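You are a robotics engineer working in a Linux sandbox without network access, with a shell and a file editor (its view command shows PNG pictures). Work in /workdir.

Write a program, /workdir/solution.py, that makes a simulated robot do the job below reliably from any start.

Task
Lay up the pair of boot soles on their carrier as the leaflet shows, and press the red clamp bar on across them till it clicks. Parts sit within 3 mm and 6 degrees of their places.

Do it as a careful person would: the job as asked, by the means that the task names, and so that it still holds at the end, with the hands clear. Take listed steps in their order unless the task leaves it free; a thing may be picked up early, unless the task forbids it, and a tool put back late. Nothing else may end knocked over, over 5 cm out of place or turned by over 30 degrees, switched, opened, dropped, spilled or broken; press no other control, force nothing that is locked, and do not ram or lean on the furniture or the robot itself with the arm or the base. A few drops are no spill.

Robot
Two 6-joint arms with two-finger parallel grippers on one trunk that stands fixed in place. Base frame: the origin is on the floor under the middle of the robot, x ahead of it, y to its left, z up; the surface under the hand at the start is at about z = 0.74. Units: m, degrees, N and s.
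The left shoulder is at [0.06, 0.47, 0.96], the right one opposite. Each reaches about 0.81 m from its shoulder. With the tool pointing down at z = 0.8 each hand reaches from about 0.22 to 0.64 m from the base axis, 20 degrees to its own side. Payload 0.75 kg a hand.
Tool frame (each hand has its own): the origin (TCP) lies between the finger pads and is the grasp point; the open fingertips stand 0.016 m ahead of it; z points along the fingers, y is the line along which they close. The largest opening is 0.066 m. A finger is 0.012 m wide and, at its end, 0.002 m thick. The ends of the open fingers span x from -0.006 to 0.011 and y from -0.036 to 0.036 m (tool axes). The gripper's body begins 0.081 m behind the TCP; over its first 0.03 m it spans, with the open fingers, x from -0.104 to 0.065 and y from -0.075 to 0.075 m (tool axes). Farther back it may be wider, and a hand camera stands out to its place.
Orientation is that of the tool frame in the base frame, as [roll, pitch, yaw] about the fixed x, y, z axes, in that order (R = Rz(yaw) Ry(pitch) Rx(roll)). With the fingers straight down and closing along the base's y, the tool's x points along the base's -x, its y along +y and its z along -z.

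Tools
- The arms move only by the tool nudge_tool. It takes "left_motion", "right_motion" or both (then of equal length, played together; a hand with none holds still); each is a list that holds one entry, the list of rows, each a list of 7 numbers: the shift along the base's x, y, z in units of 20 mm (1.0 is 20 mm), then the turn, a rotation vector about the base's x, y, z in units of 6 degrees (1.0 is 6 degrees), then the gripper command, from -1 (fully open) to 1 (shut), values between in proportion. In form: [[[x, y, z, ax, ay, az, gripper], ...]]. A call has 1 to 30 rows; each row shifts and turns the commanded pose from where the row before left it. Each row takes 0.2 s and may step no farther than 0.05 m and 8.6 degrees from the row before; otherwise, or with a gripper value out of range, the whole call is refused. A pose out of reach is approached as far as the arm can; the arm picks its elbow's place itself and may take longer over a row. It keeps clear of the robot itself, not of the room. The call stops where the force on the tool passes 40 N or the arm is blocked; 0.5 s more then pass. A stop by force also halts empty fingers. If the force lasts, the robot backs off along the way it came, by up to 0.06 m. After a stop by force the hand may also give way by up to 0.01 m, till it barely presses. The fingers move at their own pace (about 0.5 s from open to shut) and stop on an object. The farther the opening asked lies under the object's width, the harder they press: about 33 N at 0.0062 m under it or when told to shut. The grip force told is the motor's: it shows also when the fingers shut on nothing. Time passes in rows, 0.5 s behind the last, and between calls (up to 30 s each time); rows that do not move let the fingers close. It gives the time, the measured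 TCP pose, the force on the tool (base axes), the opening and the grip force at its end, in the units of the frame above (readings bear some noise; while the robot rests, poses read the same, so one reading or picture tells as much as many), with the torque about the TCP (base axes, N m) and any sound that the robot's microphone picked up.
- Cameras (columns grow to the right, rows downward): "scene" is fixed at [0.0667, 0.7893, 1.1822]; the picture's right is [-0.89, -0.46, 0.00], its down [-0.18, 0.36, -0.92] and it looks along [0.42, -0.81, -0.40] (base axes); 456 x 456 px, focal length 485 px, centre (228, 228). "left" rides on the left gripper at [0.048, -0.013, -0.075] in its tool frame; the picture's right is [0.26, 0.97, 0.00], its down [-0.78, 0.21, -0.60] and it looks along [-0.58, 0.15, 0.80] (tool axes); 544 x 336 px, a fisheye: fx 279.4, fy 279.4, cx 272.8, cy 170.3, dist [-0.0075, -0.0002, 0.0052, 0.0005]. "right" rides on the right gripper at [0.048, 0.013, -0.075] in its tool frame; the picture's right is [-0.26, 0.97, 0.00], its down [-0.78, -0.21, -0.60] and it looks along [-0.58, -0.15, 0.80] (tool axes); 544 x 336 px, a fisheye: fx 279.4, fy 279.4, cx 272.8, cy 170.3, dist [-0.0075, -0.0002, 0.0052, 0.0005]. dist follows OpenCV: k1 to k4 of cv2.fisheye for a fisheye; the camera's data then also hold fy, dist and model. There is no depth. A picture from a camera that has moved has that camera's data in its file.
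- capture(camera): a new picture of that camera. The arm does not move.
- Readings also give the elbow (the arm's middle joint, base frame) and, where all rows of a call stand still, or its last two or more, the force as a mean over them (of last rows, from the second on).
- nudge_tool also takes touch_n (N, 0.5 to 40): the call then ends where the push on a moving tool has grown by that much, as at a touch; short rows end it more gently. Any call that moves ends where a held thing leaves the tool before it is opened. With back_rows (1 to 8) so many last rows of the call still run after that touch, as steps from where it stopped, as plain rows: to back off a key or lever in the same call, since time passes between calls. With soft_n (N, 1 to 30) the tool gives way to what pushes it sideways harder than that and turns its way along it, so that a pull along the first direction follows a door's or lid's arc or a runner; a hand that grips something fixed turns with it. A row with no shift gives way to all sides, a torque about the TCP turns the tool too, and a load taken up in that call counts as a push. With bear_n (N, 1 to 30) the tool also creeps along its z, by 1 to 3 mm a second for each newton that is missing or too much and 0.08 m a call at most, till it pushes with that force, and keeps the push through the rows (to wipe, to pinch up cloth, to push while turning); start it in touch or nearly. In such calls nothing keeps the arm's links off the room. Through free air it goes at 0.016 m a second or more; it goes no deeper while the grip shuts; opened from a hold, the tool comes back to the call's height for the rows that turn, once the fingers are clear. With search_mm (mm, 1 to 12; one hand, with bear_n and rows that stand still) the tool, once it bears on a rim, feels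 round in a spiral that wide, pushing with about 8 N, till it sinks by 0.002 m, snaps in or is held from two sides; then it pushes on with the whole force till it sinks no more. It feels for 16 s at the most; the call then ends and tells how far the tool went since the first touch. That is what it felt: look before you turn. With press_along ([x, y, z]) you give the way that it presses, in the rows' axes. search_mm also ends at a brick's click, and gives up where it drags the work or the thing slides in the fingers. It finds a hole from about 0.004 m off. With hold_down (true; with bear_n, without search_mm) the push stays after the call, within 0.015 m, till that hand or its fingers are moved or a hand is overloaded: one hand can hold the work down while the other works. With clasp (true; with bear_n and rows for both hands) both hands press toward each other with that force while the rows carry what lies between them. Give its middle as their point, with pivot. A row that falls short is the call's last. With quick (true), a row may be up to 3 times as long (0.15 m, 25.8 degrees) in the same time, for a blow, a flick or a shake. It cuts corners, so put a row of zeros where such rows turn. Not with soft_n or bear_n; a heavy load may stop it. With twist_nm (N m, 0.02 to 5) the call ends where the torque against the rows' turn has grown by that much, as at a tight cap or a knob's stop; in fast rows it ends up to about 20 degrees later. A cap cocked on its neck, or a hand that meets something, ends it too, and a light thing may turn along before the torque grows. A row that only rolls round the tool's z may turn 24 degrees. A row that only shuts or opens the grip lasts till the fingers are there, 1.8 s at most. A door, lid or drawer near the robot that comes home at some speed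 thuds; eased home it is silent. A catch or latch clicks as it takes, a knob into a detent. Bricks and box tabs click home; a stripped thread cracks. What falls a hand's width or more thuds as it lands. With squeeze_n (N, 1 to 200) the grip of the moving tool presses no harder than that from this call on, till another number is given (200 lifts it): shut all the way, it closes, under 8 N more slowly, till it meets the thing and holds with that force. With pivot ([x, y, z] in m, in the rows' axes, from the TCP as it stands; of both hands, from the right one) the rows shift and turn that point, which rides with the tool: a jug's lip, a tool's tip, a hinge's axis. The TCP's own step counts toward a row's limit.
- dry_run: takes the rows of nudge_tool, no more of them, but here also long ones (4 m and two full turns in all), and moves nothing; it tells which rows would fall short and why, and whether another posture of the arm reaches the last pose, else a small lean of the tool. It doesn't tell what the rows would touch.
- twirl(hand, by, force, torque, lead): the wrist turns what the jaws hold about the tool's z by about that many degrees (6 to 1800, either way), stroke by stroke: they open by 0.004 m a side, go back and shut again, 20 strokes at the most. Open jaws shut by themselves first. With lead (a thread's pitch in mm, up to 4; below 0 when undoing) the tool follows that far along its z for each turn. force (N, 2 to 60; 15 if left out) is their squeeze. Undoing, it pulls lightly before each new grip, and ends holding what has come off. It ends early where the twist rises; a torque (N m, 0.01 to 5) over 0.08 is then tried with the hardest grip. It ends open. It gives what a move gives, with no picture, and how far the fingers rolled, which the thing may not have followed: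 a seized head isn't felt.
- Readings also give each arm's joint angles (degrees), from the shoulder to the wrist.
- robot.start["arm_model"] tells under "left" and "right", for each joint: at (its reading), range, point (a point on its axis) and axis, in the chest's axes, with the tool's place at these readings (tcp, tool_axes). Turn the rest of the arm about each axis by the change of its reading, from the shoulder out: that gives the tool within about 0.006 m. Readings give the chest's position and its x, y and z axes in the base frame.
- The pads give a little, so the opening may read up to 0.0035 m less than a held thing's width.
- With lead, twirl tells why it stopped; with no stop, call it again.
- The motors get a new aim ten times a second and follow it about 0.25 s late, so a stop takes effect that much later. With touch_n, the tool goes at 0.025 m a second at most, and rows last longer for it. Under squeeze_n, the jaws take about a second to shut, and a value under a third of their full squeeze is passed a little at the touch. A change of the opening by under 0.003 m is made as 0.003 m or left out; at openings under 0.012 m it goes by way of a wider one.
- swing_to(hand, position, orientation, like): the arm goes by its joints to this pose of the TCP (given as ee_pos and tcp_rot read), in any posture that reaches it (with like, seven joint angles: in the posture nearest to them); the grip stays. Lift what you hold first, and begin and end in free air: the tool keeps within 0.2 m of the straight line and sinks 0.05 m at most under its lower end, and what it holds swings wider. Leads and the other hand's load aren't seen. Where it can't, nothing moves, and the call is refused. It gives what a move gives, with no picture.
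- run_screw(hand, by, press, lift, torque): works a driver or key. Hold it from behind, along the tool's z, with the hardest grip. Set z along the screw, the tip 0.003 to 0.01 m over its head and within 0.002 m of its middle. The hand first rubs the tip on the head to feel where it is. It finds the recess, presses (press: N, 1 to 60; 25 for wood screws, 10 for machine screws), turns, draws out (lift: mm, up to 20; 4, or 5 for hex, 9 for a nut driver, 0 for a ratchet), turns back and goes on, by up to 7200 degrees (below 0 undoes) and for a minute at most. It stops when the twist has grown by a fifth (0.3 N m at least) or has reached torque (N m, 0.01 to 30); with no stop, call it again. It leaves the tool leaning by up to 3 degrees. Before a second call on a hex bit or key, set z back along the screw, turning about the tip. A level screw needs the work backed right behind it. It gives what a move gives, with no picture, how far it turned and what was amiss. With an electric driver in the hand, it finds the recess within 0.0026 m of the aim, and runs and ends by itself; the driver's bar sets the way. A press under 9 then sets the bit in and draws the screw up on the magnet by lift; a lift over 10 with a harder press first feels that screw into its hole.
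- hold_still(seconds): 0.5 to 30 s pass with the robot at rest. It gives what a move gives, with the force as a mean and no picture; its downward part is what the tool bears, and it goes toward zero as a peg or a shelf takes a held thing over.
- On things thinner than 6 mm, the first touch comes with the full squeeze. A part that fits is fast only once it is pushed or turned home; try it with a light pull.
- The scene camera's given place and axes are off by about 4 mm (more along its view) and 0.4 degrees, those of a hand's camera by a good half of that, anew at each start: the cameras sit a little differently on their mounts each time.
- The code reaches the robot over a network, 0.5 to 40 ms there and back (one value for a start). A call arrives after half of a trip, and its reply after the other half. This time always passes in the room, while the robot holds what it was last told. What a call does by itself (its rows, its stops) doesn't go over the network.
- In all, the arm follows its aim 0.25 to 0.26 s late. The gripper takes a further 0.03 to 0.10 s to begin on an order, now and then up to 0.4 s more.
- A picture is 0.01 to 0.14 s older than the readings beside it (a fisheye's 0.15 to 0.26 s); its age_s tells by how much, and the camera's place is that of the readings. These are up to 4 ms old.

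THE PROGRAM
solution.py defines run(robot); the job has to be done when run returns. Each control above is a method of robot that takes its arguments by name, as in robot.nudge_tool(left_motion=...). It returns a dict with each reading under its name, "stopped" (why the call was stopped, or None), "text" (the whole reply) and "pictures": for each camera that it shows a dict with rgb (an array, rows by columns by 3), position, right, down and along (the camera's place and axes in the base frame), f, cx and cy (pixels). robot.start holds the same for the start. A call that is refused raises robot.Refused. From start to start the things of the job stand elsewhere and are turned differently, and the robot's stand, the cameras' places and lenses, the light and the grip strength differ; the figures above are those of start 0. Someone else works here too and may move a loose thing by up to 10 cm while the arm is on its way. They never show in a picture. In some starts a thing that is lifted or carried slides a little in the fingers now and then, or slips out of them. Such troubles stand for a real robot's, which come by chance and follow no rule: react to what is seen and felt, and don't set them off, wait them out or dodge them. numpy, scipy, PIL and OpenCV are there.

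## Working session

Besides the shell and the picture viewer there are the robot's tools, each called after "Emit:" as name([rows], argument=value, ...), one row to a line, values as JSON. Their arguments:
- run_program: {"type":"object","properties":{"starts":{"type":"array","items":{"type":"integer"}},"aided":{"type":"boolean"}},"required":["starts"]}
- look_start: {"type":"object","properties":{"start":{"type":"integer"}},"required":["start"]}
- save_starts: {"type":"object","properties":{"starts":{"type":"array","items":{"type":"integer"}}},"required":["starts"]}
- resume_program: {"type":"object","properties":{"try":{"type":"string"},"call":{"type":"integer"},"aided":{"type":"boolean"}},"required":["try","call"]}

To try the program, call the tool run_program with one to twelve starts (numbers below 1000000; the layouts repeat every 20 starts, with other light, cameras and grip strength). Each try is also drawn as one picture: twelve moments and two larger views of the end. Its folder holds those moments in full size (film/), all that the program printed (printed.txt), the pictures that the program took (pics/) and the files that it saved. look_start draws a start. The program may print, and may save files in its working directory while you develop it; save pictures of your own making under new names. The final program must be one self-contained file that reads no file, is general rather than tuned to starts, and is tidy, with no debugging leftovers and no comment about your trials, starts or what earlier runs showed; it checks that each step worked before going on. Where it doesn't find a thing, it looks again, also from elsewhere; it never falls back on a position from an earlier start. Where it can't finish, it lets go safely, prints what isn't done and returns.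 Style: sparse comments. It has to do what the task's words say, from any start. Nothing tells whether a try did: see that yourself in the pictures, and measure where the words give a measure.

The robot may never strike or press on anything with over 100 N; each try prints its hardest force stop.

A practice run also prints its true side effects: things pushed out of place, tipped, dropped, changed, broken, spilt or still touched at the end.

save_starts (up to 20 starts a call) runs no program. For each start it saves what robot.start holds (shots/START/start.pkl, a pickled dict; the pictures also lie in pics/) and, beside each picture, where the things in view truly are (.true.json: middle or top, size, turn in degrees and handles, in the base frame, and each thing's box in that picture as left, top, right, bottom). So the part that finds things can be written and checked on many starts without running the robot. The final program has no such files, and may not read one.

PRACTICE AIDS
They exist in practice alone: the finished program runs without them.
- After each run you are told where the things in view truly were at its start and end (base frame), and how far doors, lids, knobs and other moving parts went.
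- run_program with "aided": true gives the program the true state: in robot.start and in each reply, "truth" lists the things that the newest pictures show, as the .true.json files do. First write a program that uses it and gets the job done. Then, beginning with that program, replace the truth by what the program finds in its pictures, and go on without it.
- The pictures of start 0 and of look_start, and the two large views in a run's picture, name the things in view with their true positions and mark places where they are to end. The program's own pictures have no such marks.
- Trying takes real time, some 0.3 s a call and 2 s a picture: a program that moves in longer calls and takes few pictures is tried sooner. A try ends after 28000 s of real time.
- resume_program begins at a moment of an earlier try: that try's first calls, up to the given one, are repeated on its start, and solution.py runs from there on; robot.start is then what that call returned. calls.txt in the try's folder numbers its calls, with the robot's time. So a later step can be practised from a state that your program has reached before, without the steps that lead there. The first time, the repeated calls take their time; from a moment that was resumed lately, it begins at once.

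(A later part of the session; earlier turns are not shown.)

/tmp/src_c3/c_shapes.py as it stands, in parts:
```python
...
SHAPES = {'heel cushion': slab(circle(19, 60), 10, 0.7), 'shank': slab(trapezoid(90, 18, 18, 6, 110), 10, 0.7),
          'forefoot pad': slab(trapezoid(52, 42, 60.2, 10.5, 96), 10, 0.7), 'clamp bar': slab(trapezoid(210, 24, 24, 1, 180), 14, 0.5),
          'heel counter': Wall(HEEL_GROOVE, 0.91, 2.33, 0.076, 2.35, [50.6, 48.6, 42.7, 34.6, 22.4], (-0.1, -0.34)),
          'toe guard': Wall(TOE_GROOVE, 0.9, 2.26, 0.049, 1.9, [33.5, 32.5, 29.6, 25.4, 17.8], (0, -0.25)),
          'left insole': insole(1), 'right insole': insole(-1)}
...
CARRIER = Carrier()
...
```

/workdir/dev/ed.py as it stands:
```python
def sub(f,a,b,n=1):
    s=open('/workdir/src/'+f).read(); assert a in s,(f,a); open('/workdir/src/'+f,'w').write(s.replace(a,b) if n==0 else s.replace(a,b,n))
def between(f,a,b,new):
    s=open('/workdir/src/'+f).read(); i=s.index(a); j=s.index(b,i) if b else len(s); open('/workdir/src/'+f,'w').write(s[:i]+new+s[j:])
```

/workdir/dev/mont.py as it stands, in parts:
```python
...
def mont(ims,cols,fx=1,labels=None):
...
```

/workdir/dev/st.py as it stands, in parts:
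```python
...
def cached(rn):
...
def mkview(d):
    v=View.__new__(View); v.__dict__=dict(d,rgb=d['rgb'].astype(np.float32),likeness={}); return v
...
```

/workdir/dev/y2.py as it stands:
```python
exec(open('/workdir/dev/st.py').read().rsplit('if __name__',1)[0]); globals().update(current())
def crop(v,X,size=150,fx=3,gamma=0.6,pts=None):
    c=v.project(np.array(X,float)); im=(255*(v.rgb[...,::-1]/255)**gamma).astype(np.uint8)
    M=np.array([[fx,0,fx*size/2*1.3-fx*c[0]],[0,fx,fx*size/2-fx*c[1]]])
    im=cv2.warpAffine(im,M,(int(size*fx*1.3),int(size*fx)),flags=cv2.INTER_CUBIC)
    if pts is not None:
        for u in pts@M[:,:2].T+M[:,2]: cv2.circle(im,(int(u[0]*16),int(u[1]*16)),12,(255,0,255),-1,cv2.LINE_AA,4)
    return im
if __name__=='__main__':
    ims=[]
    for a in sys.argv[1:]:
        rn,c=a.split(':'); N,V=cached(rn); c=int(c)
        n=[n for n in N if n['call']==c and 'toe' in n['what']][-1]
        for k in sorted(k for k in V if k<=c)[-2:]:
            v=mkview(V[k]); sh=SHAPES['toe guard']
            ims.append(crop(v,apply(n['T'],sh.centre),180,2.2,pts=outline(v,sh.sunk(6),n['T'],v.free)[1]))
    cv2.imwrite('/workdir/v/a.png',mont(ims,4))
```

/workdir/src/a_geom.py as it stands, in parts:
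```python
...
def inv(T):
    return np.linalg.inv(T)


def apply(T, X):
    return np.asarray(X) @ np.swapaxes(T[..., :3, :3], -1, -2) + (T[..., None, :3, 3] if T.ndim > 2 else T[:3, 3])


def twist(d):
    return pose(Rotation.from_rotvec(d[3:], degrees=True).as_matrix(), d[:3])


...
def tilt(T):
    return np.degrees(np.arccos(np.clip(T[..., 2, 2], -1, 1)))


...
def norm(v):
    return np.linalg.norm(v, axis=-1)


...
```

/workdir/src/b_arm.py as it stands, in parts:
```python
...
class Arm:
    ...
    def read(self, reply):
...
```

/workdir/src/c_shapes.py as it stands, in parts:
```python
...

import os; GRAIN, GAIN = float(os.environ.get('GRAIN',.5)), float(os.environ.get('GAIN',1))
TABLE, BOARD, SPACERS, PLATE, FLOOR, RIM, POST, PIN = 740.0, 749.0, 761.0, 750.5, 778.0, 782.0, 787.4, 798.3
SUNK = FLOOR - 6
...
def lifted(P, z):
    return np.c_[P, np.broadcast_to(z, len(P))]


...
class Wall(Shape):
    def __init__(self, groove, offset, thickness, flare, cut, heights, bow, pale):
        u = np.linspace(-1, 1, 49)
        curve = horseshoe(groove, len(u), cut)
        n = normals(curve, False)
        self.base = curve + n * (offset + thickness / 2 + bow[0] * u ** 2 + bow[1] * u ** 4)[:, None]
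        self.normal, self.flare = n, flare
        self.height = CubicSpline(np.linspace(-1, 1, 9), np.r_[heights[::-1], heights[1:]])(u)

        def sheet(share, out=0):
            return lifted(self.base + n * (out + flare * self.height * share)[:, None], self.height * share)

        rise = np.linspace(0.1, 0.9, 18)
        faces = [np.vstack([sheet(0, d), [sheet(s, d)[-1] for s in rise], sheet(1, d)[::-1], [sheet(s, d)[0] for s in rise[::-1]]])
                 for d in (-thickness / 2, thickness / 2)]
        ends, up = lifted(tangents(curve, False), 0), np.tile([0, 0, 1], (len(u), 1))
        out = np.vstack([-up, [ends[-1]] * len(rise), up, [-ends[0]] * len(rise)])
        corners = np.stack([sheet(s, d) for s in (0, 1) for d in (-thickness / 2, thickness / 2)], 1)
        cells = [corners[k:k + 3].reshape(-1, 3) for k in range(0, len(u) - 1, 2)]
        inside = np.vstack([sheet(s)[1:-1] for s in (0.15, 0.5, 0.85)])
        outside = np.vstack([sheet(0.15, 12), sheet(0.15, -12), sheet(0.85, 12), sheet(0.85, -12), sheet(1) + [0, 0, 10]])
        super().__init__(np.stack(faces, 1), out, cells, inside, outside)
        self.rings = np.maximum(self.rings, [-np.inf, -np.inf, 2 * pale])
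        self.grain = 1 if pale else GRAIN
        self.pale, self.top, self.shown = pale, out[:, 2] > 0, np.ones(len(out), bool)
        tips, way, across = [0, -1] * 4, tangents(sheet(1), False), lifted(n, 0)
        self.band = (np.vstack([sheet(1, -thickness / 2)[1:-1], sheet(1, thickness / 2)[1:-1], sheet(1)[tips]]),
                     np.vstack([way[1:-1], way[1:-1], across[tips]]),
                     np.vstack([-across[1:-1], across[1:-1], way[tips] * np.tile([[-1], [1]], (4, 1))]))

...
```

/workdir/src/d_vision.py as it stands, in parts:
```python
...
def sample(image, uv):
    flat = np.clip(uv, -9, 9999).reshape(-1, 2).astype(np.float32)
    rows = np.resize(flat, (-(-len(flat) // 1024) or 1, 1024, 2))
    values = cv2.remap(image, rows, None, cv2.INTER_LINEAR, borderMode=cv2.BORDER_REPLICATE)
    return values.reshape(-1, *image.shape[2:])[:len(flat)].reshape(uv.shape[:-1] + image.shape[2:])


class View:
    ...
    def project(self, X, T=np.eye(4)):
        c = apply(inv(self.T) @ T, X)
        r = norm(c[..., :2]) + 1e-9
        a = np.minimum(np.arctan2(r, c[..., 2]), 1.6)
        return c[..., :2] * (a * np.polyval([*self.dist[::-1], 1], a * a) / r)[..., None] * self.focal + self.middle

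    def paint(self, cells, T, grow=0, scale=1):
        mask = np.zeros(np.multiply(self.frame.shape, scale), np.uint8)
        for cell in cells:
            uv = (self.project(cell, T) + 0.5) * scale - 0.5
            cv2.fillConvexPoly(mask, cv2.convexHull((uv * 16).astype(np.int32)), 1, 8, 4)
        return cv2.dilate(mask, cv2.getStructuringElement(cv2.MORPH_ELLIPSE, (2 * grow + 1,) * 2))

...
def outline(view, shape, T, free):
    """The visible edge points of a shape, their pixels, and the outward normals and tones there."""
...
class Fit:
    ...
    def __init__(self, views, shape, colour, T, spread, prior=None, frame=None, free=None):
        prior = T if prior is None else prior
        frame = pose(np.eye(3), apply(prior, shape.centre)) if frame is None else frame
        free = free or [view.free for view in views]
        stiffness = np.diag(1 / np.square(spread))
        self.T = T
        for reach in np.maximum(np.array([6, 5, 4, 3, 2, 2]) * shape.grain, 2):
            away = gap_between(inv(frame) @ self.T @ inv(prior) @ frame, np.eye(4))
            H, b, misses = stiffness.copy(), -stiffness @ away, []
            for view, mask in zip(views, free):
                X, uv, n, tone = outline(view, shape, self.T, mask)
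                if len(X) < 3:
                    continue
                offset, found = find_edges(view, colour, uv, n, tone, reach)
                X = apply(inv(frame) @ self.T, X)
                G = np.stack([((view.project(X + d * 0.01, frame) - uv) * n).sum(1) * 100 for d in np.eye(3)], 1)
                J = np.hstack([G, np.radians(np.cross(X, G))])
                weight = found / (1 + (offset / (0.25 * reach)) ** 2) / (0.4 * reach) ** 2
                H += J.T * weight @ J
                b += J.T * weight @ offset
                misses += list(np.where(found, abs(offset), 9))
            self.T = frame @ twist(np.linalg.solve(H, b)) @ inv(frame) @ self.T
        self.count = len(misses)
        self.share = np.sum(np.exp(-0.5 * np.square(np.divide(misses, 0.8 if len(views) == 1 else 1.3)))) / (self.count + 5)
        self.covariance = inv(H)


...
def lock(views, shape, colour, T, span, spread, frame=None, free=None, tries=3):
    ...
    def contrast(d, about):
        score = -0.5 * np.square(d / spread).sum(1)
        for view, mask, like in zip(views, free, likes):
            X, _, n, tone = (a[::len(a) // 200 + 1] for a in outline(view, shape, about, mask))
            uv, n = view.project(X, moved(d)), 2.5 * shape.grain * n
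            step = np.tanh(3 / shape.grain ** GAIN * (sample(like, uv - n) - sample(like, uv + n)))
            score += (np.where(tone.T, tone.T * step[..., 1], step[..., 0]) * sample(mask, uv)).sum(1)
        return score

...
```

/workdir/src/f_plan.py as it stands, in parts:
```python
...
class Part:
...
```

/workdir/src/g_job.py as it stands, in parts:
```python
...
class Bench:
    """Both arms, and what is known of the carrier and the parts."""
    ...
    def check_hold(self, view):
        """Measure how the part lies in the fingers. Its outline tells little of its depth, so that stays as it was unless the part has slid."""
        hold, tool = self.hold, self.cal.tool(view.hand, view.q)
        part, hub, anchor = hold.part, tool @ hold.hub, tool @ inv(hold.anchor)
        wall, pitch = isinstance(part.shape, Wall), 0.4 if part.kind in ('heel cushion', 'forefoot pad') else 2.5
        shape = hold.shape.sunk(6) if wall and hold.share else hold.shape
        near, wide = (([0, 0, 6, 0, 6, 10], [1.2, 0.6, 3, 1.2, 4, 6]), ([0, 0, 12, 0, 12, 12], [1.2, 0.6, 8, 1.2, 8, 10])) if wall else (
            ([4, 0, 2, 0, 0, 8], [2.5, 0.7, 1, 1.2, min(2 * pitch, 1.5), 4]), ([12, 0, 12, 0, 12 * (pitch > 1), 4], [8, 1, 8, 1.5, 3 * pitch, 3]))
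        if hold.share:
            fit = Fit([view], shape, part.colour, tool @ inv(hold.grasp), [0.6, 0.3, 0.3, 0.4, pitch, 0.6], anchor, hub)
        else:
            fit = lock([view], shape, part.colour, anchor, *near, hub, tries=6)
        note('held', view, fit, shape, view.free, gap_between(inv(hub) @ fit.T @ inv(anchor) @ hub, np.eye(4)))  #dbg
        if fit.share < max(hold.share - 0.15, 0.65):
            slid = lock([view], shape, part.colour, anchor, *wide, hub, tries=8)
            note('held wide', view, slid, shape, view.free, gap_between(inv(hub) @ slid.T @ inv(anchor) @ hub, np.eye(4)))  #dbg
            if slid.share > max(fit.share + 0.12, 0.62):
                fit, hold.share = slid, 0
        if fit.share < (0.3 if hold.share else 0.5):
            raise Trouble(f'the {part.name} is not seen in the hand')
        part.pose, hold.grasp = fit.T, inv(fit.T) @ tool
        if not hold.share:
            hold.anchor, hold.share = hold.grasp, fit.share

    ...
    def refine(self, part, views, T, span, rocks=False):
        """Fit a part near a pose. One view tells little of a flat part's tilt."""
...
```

```bash
cd /workdir; python3 - <<'E'
exec(open('/workdir/dev/ed.py').read())
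sub('g_job.py',"(([0, 0, 6, 0, 6, 10], [1.2, 0.6, 3, 1.2, 4, 6]), ([0, 0, 12, 0, 12, 12], [1.2, 0.6, 8, 1.2, 8, 10]))","(([0, 0, 6, 0, 6, 10], [2, 0.8, 3, 1.2, 4, 6]), ([0, 0, 12, 0, 12, 12], [2, 0.8, 8, 1.2, 8, 10]))")
sub('d_vision.py',"shape.grain ** GAIN","shape.grain")
sub('c_shapes.py',"import os; GRAIN, GAIN = float(os.environ.get('GRAIN',.5)), float(os.environ.get('GAIN',1))\n","")
sub('c_shapes.py',"else GRAIN","else 0.5")
E
(for k in 'toe guard' ; do time python3 dev/y8.py "$k" v; done > /tmp/a.txt 2>&1 &
for k in 'heel counter' ; do python3 dev/y8.py "$k"; done > /tmp/b.txt 2>&1; wait); cat /tmp/a.txt /tmp/b.txt
```

```text
start0 283 l l 35  0.73[ -0.6  -0.5  -5.2  -1.3  -3.5 -10.7]
      287 0.61/0.48 [ 1.5 -0.8 -2.  -0.8 -0.1] t4
      291 0.61/0.54 [ 1.6 -0.2 -0.7  0.1  0.7] t2
      315 0.71 [-1.   0.9  0.  -0.   0.2] t5
start0 343 r r 35  0.66[-0.2 -0.4  3.  -1.9 -4.3  3. ]
      347 0.56/0.52 [-1.2  2.7 -5.4  0.5  1.6] t3
start0 361 r r 35  0.67[-0.3  0.6 -1.7  0.3  0.2  2.9]
      365 0.54/0.42 [-1.4  0.9 -3.3  0.5  0.8] t3
start3 274 l l 20  0.76[-1.  -0.7  1.9 -0.1  0.1 -0.4]
      278 0.33/0.44 [-2.3 -1.1 -2.2 -0.1  1.8] t0
      282 0.47/0.50 [-2.1 -2.1 -1.4 -0.4 -0.9] t2
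      286 0.53/0.47 [-2.1 -1.6 -0.8  0.5 -0.8] t3
start3 302 r r 35  0.82[-3.6  0.6  0.   0.5 -4.3 -1.5]
      306 0.70 [-0.7  0.6 -2.7 -0.4  0.3] t3
      310 0.70 [-1.   0.8 -2.3 -0.4  0.7] t3
start3 326 r l 40  0.78[ 2.3 -0.7  3.1  1.2  1.2 -3.9]
      330 0.73 [-3.6 -1.6 -2.6 -1.1 -0.2] t3
      334 0.59/0.75 [-1.7 -2.8 -2.8 -1.3 -0.9] t3
      354 0.70 [-1.7 -2.2 -2.9 -1.2 -0.6] t3
start5 219 l l 25  0.77[-1.2 -0.7 -0.9 -0.7 -0.   0.6]
      223 0.53/0.42 [-0.5 -0.6 -1.1  0.2  0.1] t3
start5 237 l l 25  0.58/0.57[-1.9  0.6  0.  -2.1  1.4  0.7]
      241 0.35/0.53 [-2.2 -0.3 -0.1  1.4 -0. ] t2
start5 257 r r 40  0.72[-4.   0.5 -5.8  1.7 -1.8 -2.2]
      261 0.68 [ 0.4 -0.8 -0.1 -0.4  0.1] t1
start5 278 r l 35  0.81[-0.5 -0.5 -4.2 -1.6 -0.2 -3.9]
      282 0.80 [-0.3  0.6 -0.8  0.6 -0.2] t3
      286 0.67 [ 1.  -0.1 -1.6  0.8 -0.2] t3
      310 0.82 [ 0.6 -0.3  1.4  1.7 -0.9] t2
start5 326 r r 45  0.69[-0.4  0.8 -0.1 -0.3  0.3  1.5]
      330 0.53/0.52 [-0.2 -1.3  0.1 -0.3  0.2] t3
start7 208 l l 30  0.72[-0.7 -0.9  1.9  1.4 -2.8 -8.1]
      212 0.50/0.45 [-0.4 -0.8 -0.7  0.3  0.7] t2
      216 0.63/0.53 [-0.6 -0.5 -1.6 -0.4  1.2] t3
      224 0.50/0.47 [-0.4  1.   0.3  0.3  0.8] t1
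start7 238 l l 30  0.62/0.62[-0.1 -0.1  5.8 -0.6  1.4 -4.4]
start7 263 l l 30  0.52/0.64[-0.4 -0.4  1.2 -0.2 -3.9 -4.7]
      267 0.34/0.50 [-2.3  2.   0.4  1.5 -2.4] t3
start7 282 r r 15  0.68[ 0.7 -0.1 -2.5 -1.4  2.9  3.1] 288 LOST
start7 300 r r 25  0.77[ 0.2  0.8 -1.2  0.4 -4.2  5.3]
      304 0.52/0.46 [-1.8  1.  -2.9  0.4  0.8] t3
start7 318 r r 25  0.66[ 0.4 -0.  -0.7  0.5  5.8  3.6]
start8 328 l l -40  0.79[ 0.   1.2  0.5  1.2 -0.4  5.7]
      332 0.58/0.73 [-3.1  2.3  1.4  2.6 -1.8] t2
      336 0.59/0.73 [-6.   5.8  0.3  5.3 -0.4] t2
      360 0.55/0.68 [-5.5  6.9 -0.3  5.4 -2.7] t5
start8 374 l l -40  0.81[-0.8  1.2 -0.2  0.8  8.6  3.9]
      378 0.56/0.70 [ 0.2  4.6  1.9  3.5 -2.8] t3
      382 0.66 [-0.6  4.6  1.3  3.1 -2.3] t3
      406 0.64/0.70 [ 0.4  4.7  1.5  3.4 -2.2] t3
start8 420 l l -40  0.74[-0.4  0.7  1.6  0.1  0.   0.7]
      424 0.45/0.69 [-3.5  3.2  1.2  4.2  2.6] t1
      428 0.65 [-3.4  3.5  1.7  5.2  0.8] t2
      452 0.68 [ 0.4 -0.9  0.6  0.3 -0.4] t3
start8 467 r r -35  0.69[ 1.9 -0.8 -1.8 -1.5 -0.2 -4.6]
      471 0.57/0.57 [-2.8 -2.8 -0.2 -3.6 -0.3] t3
      475 0.48/0.65 [ 0.8 -1.8  0.3 -2.3 -3.8] t4
      495 0.44/0.56 [-3.5 -6.  -0.7 -6.   4.3] t0
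start14 275 l l -40  0.74[ 2.   0.9 -1.6  1.5 -0.7  5.2]
      279 0.51/0.72 [-1.4  2.1  2.5  2.8 -0.5] t2
      283 0.62/0.68 [-2.   2.   2.1  3.1 -1.6] t3
      307 0.70 [-1.8  2.   2.1  2.9 -1.2] t3
start14 322 l r 35  0.76[-1.   0.8 -5.3  0.4 -0.3  4.9]
      326 0.66 [-0.7  0.1 -1.4 -0.   0.9] t3
      330 0.66 [-0.6  0.6 -1.1 -0.2  0.5] t3
      338 0.51/0.64 [-1.1 -1.7  0.8 -1.4  1.8] t3
start14 352 l r 35  0.69[-0.4  1.  -1.2  0.  -9.3  3.7]
      356 0.65/0.64 [-5.4  0.9 -0.2  0.8  0.7] t1
      360 0.68 [-5.2  0.7 -0.3  0.8  0.6] t1
      384 0.69 [-4.7  1.1 -0.3  0.8  0.6] t1
start14 410 r r 25  0.83[-1.6  0.7 -3.8  1.  -4.2  2.3]
      414 0.44/0.48 [-1.7  0.9 -1.2  0.7 -0.2] t2
      418 0.42/0.43 [-1.1  1.2 -0.9  0.2  0.8] t1
      442 0.50/0.55 [ 0.6  2.1 -3.3  1.5  3.5] t4
start14 485 r r 30  485 LOST
start14 550 r r 35  0.57/0.56[-0.5 -0.3  3.  -0.1  0.  10.5]
toe guard lost 2 share [0.6  0.72]
   pos 60 median [-0.79  0.38 -0.85  0.34  0.16] rms [2.23 1.3  1.74 0.91 0.88]
   neg 39 median [-1.84  2.1   1.15  2.9  -1.28] rms [2.97 3.94 1.36 3.74 2.33]

real	0m27.520s
user	0m27.398s
sys	0m0.212s
heel counter lost 0 share [0.77 0.8 ]
   pos 25 median [ 0.4  -0.18 -0.87 -0.07 -0.31] rms [0.63 0.92 1.83 1.64 1.29]
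```

```bash
cd /workdir; cat > dev/x3.py <<'E'
exec(open('/workdir/dev/y2.py').read().rsplit('if __name__',1)[0])
import types
for kind in ('toe guard','heel counter'):
  for rn in ['019_start%d'%k for k in (0,3,5,7,8,14)]:
    N,V=cached(rn)
    for i,n in enumerate(N):
        if kind in n['what'] and n['call']>37 and any(m['what']=='plan' for m in N[i-2:i]):
            v=mkview(V[n['call']]); v.T=n['viewT']; part=Part(kind,1 if 'left' in n['what'] else -1)
            me=types.SimpleNamespace(cal=types.SimpleNamespace(carrier=lambda:n['C']),known=lambda p:[])
            before=inv(twist(np.r_[0,0,0,n['data'][3:6]]))@n['T']; before[:3,3]=0; before[:3,3]=apply(n['T'],part.shape.centre)-n['data'][:3]-apply(before,part.shape.centre)
            f=Bench.refine(me,part,[v],before,8); c=apply(f.T,part.shape.centre); P=apply(f.T,np.vstack(part.shape.cells))[:,2]
            t=min([t for t in n['truth'] if kind in t['name']],key=lambda t:norm(np.array(t['centre'])*1000-c)); z=np.array(t['foot_top_z'])*1000
            print(kind[0],rn[9:],n['call'],'w%.2f old%.2f'%(f.worth,n['data'][6]),'z',z[0],(np.r_[P.min(),P.max()]-z).round(1),'tilt %.1f/%d'%(tilt(f.T),t['tilt']),'old %.1f %.1f'%(apply(n['T'],part.shape.centre)[2]-z.mean(),tilt(n['T'])))
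E
python3 dev/x3.py
```

```text
t 0 278 w0.61 old0.54 z 749.0 [-5.9 -0.7] tilt 3.4/0 old 3.9 4.7
t 0 324 w0.51 old0.49 z 752.0 [12.1 15.5] tilt 6.6/0 old 21.4 14.5
t 0 338 w0.67 old0.73 z 749.0 [-2.5 -1.8] tilt 0.4/0 old -3.3 4.1
t 0 356 w0.50 old0.81 z 772.0 [-2.8 -2.2] tilt 3.5/0 old -0.3 1.3
t 3 256 w0.44 old0.33 z 749.0 [-8.5  2.5] tilt 7.8/0 old -3.8 13.0
t 3 269 w0.74 old0.70 z 749.0 [-3.2 -2.5] tilt 1.9/0 old -4.2 3.6
t 3 297 w0.70 old0.78 z 749.0 [-1.   2.6] tilt 2.6/0 old -0.4 4.2
t 3 321 w0.61 old0.84 z 772.0 [-9.8  1.7] tilt 8.4/0 old -4.1 2.3
t 5 214 w0.66 old0.68 z 749.0 [-3.9 -2.6] tilt 0.6/0 old 0.0 3.5
t 5 232 w0.40 old0.72 z 772.0 [-2.9  3.7] tilt 7.9/0 old -1.3 2.8
t 5 252 w0.67 old0.68 z 736.0 [  5.4 -12.5] tilt 17.2/18 old 4.8 15.2
t 5 273 w0.61 old0.80 z 772.0 [-0.2  4.2] tilt 5.4/0 old 3.1 3.9
t 5 321 w0.42 old0.80 z 778.0 [-5.7  5.5] tilt 10.0/0 old 0.4 2.6
t 7 203 w0.46 old0.55 z 749.0 [-4.5  3.9] tilt 5.7/0 old 0.1 4.3
t 7 233 w0.52 old0.73 z 772.0 [-8.1 -7.1] tilt 7.6/0 old -2.8 5.1
t 7 258 w0.49 old0.61 z 772.0 [-2.6 -9.3] tilt 5.4/8 old -2.2 11.4
t 7 277 w0.55 old0.63 z 740.0 [ 0.4 -2.3] tilt 8.6/8 old 0.7 9.5
t 7 295 w0.51 old0.60 z 749.0 [-3.7  2.4] tilt 5.0/0 old -1.0 4.2
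t 7 313 w0.40 old0.80 z 772.0 [-6.3 -0.8] tilt 4.3/0 old -3.6 6.6
t 8 321 w0.69 old0.86 z 749.0 [-4.2 -3.6] tilt 5.1/0 old 1.4 0.6
t 8 323 w0.70 old0.72 z 749.0 [-2.5 -1.9] tilt 2.8/0 old 0.4 2.6
t 8 369 w0.68 old0.75 z 778.0 [-1.9 -1.1] tilt 1.0/0 old -0.8 3.0
t 8 415 w0.53 old0.63 z 778.0 [-6.8 -4.2] tilt 5.3/0 old 0.6 1.8
t 8 462 w0.70 old0.78 z 749.0 [-2.1 -1.5] tilt 1.9/0 old 1.1 1.5
t 14 268 w0.65 old0.84 z 749.0 [-0.6  0.1] tilt 1.1/0 old 1.9 0.6
t 14 270 w0.71 old0.86 z 749.0 [-1.2 -0.5] tilt 2.3/0 old 1.9 0.9
t 14 317 w0.50 old0.63 z 778.0 [-4.5  3.7] tilt 7.6/0 old 3.9 3.9
t 14 347 w0.66 old0.67 z 772.0 [-1.2 -0.6] tilt 0.7/0 old 0.8 12.4
t 14 405 w0.55 old0.57 z 749.0 [-4.2  0.7] tilt 3.6/0 old 0.6 4.4
t 14 451 w0.41 old0.35 z 752.0 [3.6 8.8] tilt 12.0/0 old 13.1 7.9
t 14 466 w0.41 old0.44 z 752.0 [-3.9  2.3] tilt 5.5/0 old -8.5 6.9
t 14 480 w0.37 old0.50 z 752.0 [-6.9  4.6] tilt 11.7/0 old -5.1 6.3
t 14 503 w0.42 old0.44 z 752.0 [-4.4  0.4] tilt 4.7/0 old -4.1 8.6
t 14 517 w0.40 old0.43 z 752.0 [-11.1   6.1] tilt 13.3/0 old -3.1 13.1
t 14 531 w0.49 old0.49 z 752.0 [-10.   -7.9] tilt 8.6/0 old -2.0 12.1
t 14 545 w0.38 old0.51 z 752.0 [-4.7  1.3] tilt 4.0/0 old -5.6 4.5
h 0 232 w0.82 old0.81 z 749.0 [-0.7  0.4] tilt 0.2/0 old -0.2 0.2
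h 0 258 w0.91 old0.90 z 749.0 [-0.6  0.3] tilt 0.2/0 old -0.1 0.2
h 3 194 w0.89 old0.89 z 749.0 [-1.1 -0.1] tilt 0.3/0 old -0.5 0.2
h 3 223 w0.76 old0.75 z 749.0 [-0.3  0.7] tilt 0.7/0 old 0.4 0.7
h 5 170 w0.90 old0.89 z 749.0 [-0.4  0.7] tilt 0.2/0 old 0.2 0.2
h 5 190 w0.91 old0.91 z 740.0 [-1.2 -5. ] tilt 9.5/10 old -1.2 9.5
h 7 162 w0.88 old0.88 z 749.0 [-0.6  0.3] tilt 0.4/0 old 0.2 0.4
h 7 183 w0.90 old0.89 z 749.0 [-0.6  0.4] tilt 0.3/0 old 0.0 0.2
h 8 263 w0.45 old0.47 z 749.0 [-1.8 -1.8] tilt 9.2/0 old 4.2 7.2
h 8 276 w0.90 old0.89 z 749.0 [-0.5  0.5] tilt 0.3/0 old 0.2 0.3
h 8 297 w0.90 old0.90 z 749.0 [-0.1  0.8] tilt 0.4/0 old 0.6 0.4
h 14 206 w0.86 old0.86 z 749.0 [-0.8  0.1] tilt 0.1/0 old -0.4 0.2
h 14 240 w0.90 old0.90 z 749.0 [0.4 1.3] tilt 0.3/0 old 1.0 0.3
```

```bash
cd /workdir; cat > dev/x4.py <<'E'
exec(open('/workdir/dev/y2.py').read().rsplit('if __name__',1)[0])
import types,os
f='/tmp/pre.pkl'
if not os.path.exists(f):
  out=[]
  for rn in ['019_start%d'%k for k in (0,3,5,7,8,14)]:
    N,V=cached(rn)
    for i,n in enumerate(N):
        if 'toe guard' in n['what'] and n['call']>37 and any(m['what']=='plan' for m in N[i-2:i]): out.append((rn,n,V[n['call']]))
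  pickle.dump(out,open(f,'wb'))
ims=[]; E=[]
for rn,n,d in pickle.load(open(f,'rb')):
    v=mkview(d); v.T=n['viewT']; part=Part('toe guard',1 if 'left' in n['what'] else -1)
    me=types.SimpleNamespace(cal=types.SimpleNamespace(carrier=lambda:n['C']),known=lambda p:[])
    c=apply(n['T'],part.shape.centre); t=min([t for t in n['truth'] if 'toe' in t['name']],key=lambda t:norm(np.array(t['centre'])*1000-c)); z=np.array(t['foot_top_z'])*1000
    if z[0]==752 or n['data'][6]<.4: continue
    before=inv(twist(np.r_[0,0,0,n['data'][3:6]]))@n['T']; before[:3,3]=0; before[:3,3]=apply(n['T'],part.shape.centre)-n['data'][:3]-apply(before,part.shape.centre)
    f=Bench.refine(me,part,[v],before,8); P=apply(f.T,np.vstack(part.shape.cells))[:,2]
    e=np.r_[np.r_[P.min(),P.max()]-z,tilt(f.T)-t['tilt']]; E.append(np.r_[e,z[0]>760,f.worth])
    if 'v' in sys.argv: print(rn[9:],n['call'],'w%.2f'%f.worth,'z',z[0],e.round(1),t['tilt'])
    if '%s:%d'%(rn[9:],n['call']) in sys.argv: ims.append(crop(v,apply(f.T,part.shape.centre),160,3,pts=outline(v,part.shape,f.T,v.free)[1]))
E=np.array(E)
for k in (0,1): m=E[:,3]==k; print(['board','sole'][k],m.sum(),'med',np.median(E[m],0),'rms',np.sqrt((E[m,:3]**2).mean(0)))
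if ims: cv2.imwrite('/workdir/v/a.png',mont(ims,3))
E
python3 dev/x4.py 0:278 7:203 7:295 14:405 3:269 5:214
```

```text
board 15 med [-2.51 -1.47  2.32  0.    0.67] rms [3.45 3.88 3.03]
sole 12 med [-3.7  -0.68  5.37  1.    0.51] rms [5.23 4.49 6.09]
```

View /workdir/v/a.png

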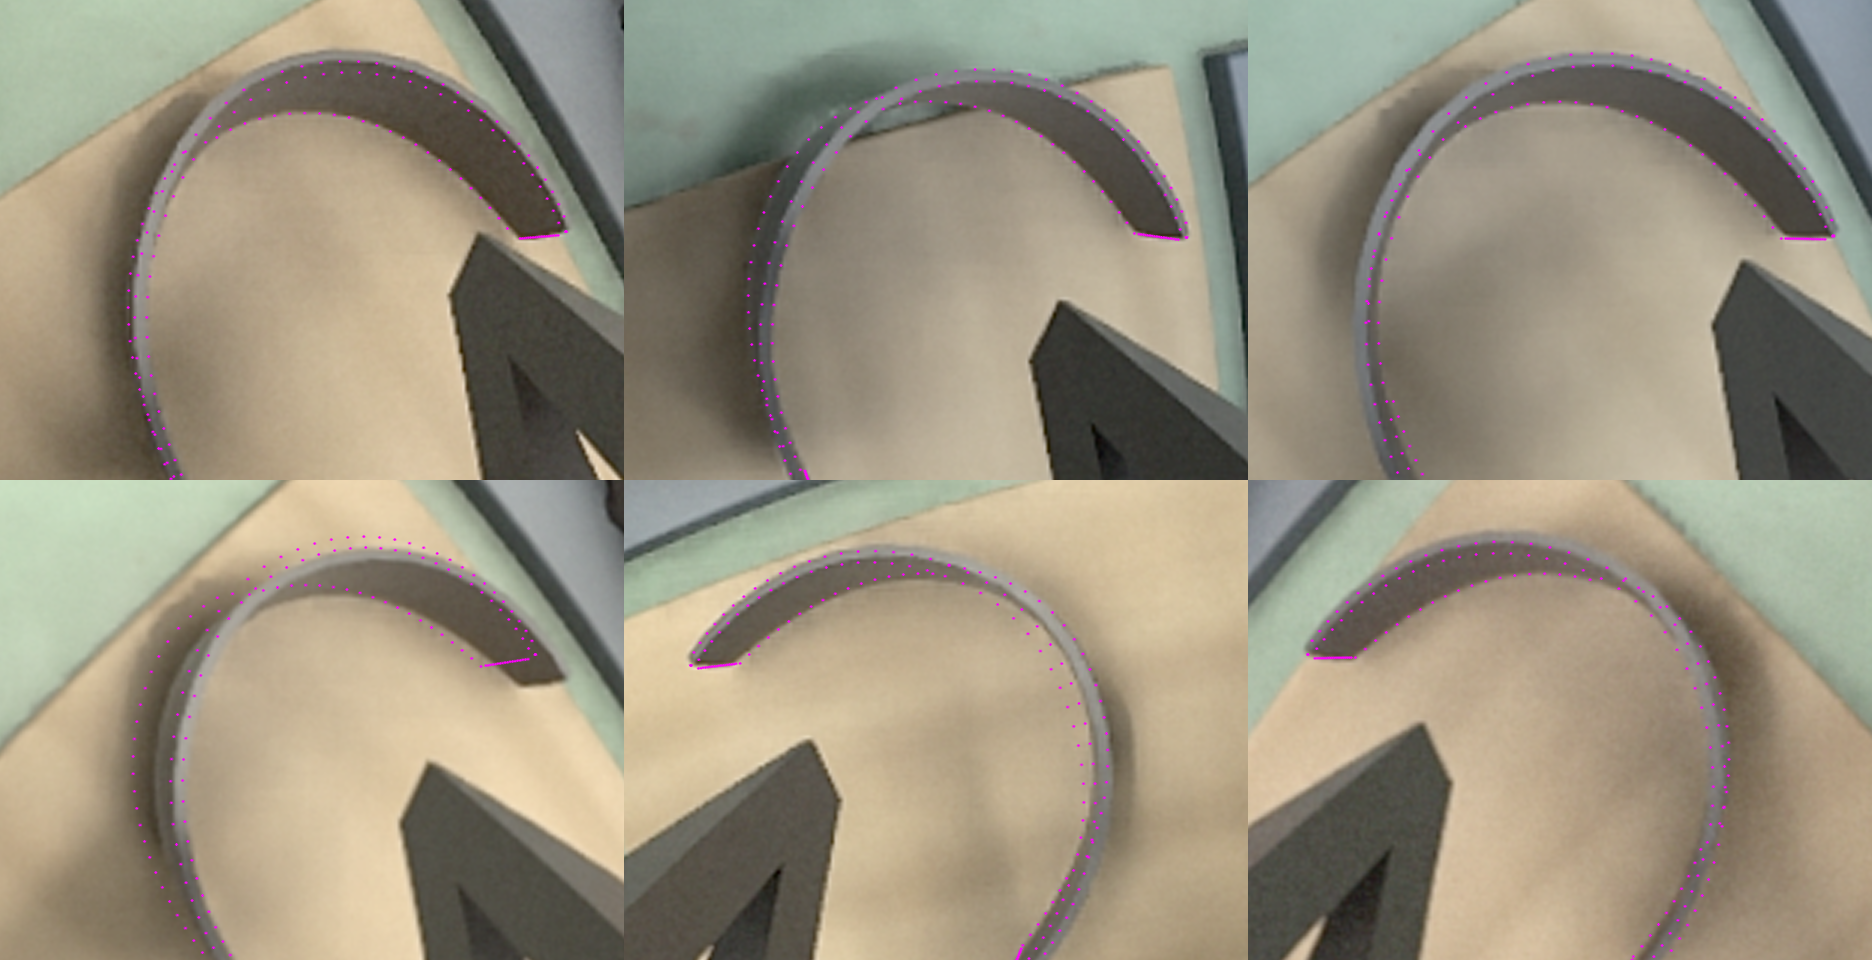

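```bash
cd /workdir; cat > dev/x1.py <<'E'
exec(open('/workdir/dev/y2.py').read().rsplit('if __name__',1)[0])
D=pickle.load(open('/tmp/toe.pkl','rb')); H=[d for d in D if d['mode']=='held']; sh=SHAPES['toe guard']; G=pickle.load(open('/tmp/G.pkl','rb'))
def feat(v,uv):
    uv=uv[sample(v.free,uv)>0]; r,g,b=np.log(sample(cv2.GaussianBlur(v.rgb,(0,0),.7),uv)/v.white+6).T; return np.c_[np.exp((r+g+b)/3),r-g,b-g]
pc=lambda F:' '.join(str(np.percentile(F[:,k],[5,50,95]).round(2 if k else 0)) for k in range(3))
band=lifted(sh.base+sh.normal*(sh.flare*sh.height)[:,None],sh.height)[2:-2]
for d in H[:25:2]:
    v=mkview(d['views'][0]); T=d['tool']@G[d['id']]
    B=feat(v,v.project(band,T)); m=cv2.erode(v.paint(sh.cells,T),np.ones((9,9))); F=feat(v,np.argwhere(m)[:,::-1].astype(float))
    print(d['id'][0][9:],'band',pc(B),'face',pc(F) if len(F) else '')
    S=feat(v,v.project(CARRIER.inside,v.carrier)); 
    if len(S): print('       sole',pc(S))
E
python3 dev/x1.py
```

```text
0 band [ 80.  86. 105.] [-0.05 -0.03 -0.02] [0.05 0.07 0.1 ] face [30. 37. 59.] [0.04 0.09 0.15] [-0.16 -0.06  0.01]
       sole [ 87. 209. 225.] [-0.01  0.    0.05] [-0.08 -0.    0.01]
0 band [ 61.  74. 123.] [-0.03  0.01  0.04] [-0.    0.03  0.08] face [44. 50. 65.] [-0.01  0.04  0.08] [-0.    0.03  0.06]
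       sole [ 67. 174. 200.] [-0.01  0.    0.01] [-0.02 -0.    0.01]
3 band [ 72.  83. 103.] [-0.13 -0.05 -0.02] [0.   0.07 0.12] face [43. 47. 55.] [0.02 0.04 0.07] [-0.03  0.03  0.05]
       sole [114. 188. 225.] [-0.    0.    0.02] [-0.02 -0.    0.  ]
5 band [ 57. 105. 128.] [-0.05 -0.03 -0.02] [0.06 0.08 0.1 ] face [ 43.  52. 101.] [-0.03  0.06  0.1 ] [-0.07 -0.02  0.05]
       sole [ 85. 239. 246.] [-0.01 -0.    0.02] [-0.05  0.    0.01]
5 band [70. 81. 89.] [-0.15 -0.12 -0.04] [-0.01  0.02  0.09] face [47. 54. 61.] [-0.06 -0.01  0.02] [0.01 0.06 0.09]
       sole [ 43. 211. 230.] [-0.    0.    0.02] [-0.07  0.    0.01]
5 band [63. 73. 90.] [-0.04 -0.02  0.33] [-0.17  0.07  0.1 ] face [37. 41. 57.] [-0.01  0.03  0.08] [-0.    0.04  0.07]
       sole [ 38. 151. 180.] [-0.04  0.    0.02] [-0.01 -0.    0.05]
7 band [ 97. 106. 169.] [-0.02 -0.01  0.02] [0.   0.05 0.06] face [ 43.  51. 115.] [-0.    0.09  0.12] [-0.05 -0.01  0.04]Traceback (most recent call last):
  File "/workdir/dev/x1.py", line 11, in <module>
    S=feat(v,v.project(CARRIER.inside,v.carrier));
                                      ^^^^^^^^^
AttributeError: 'View' object has no attribute 'carrier'
```

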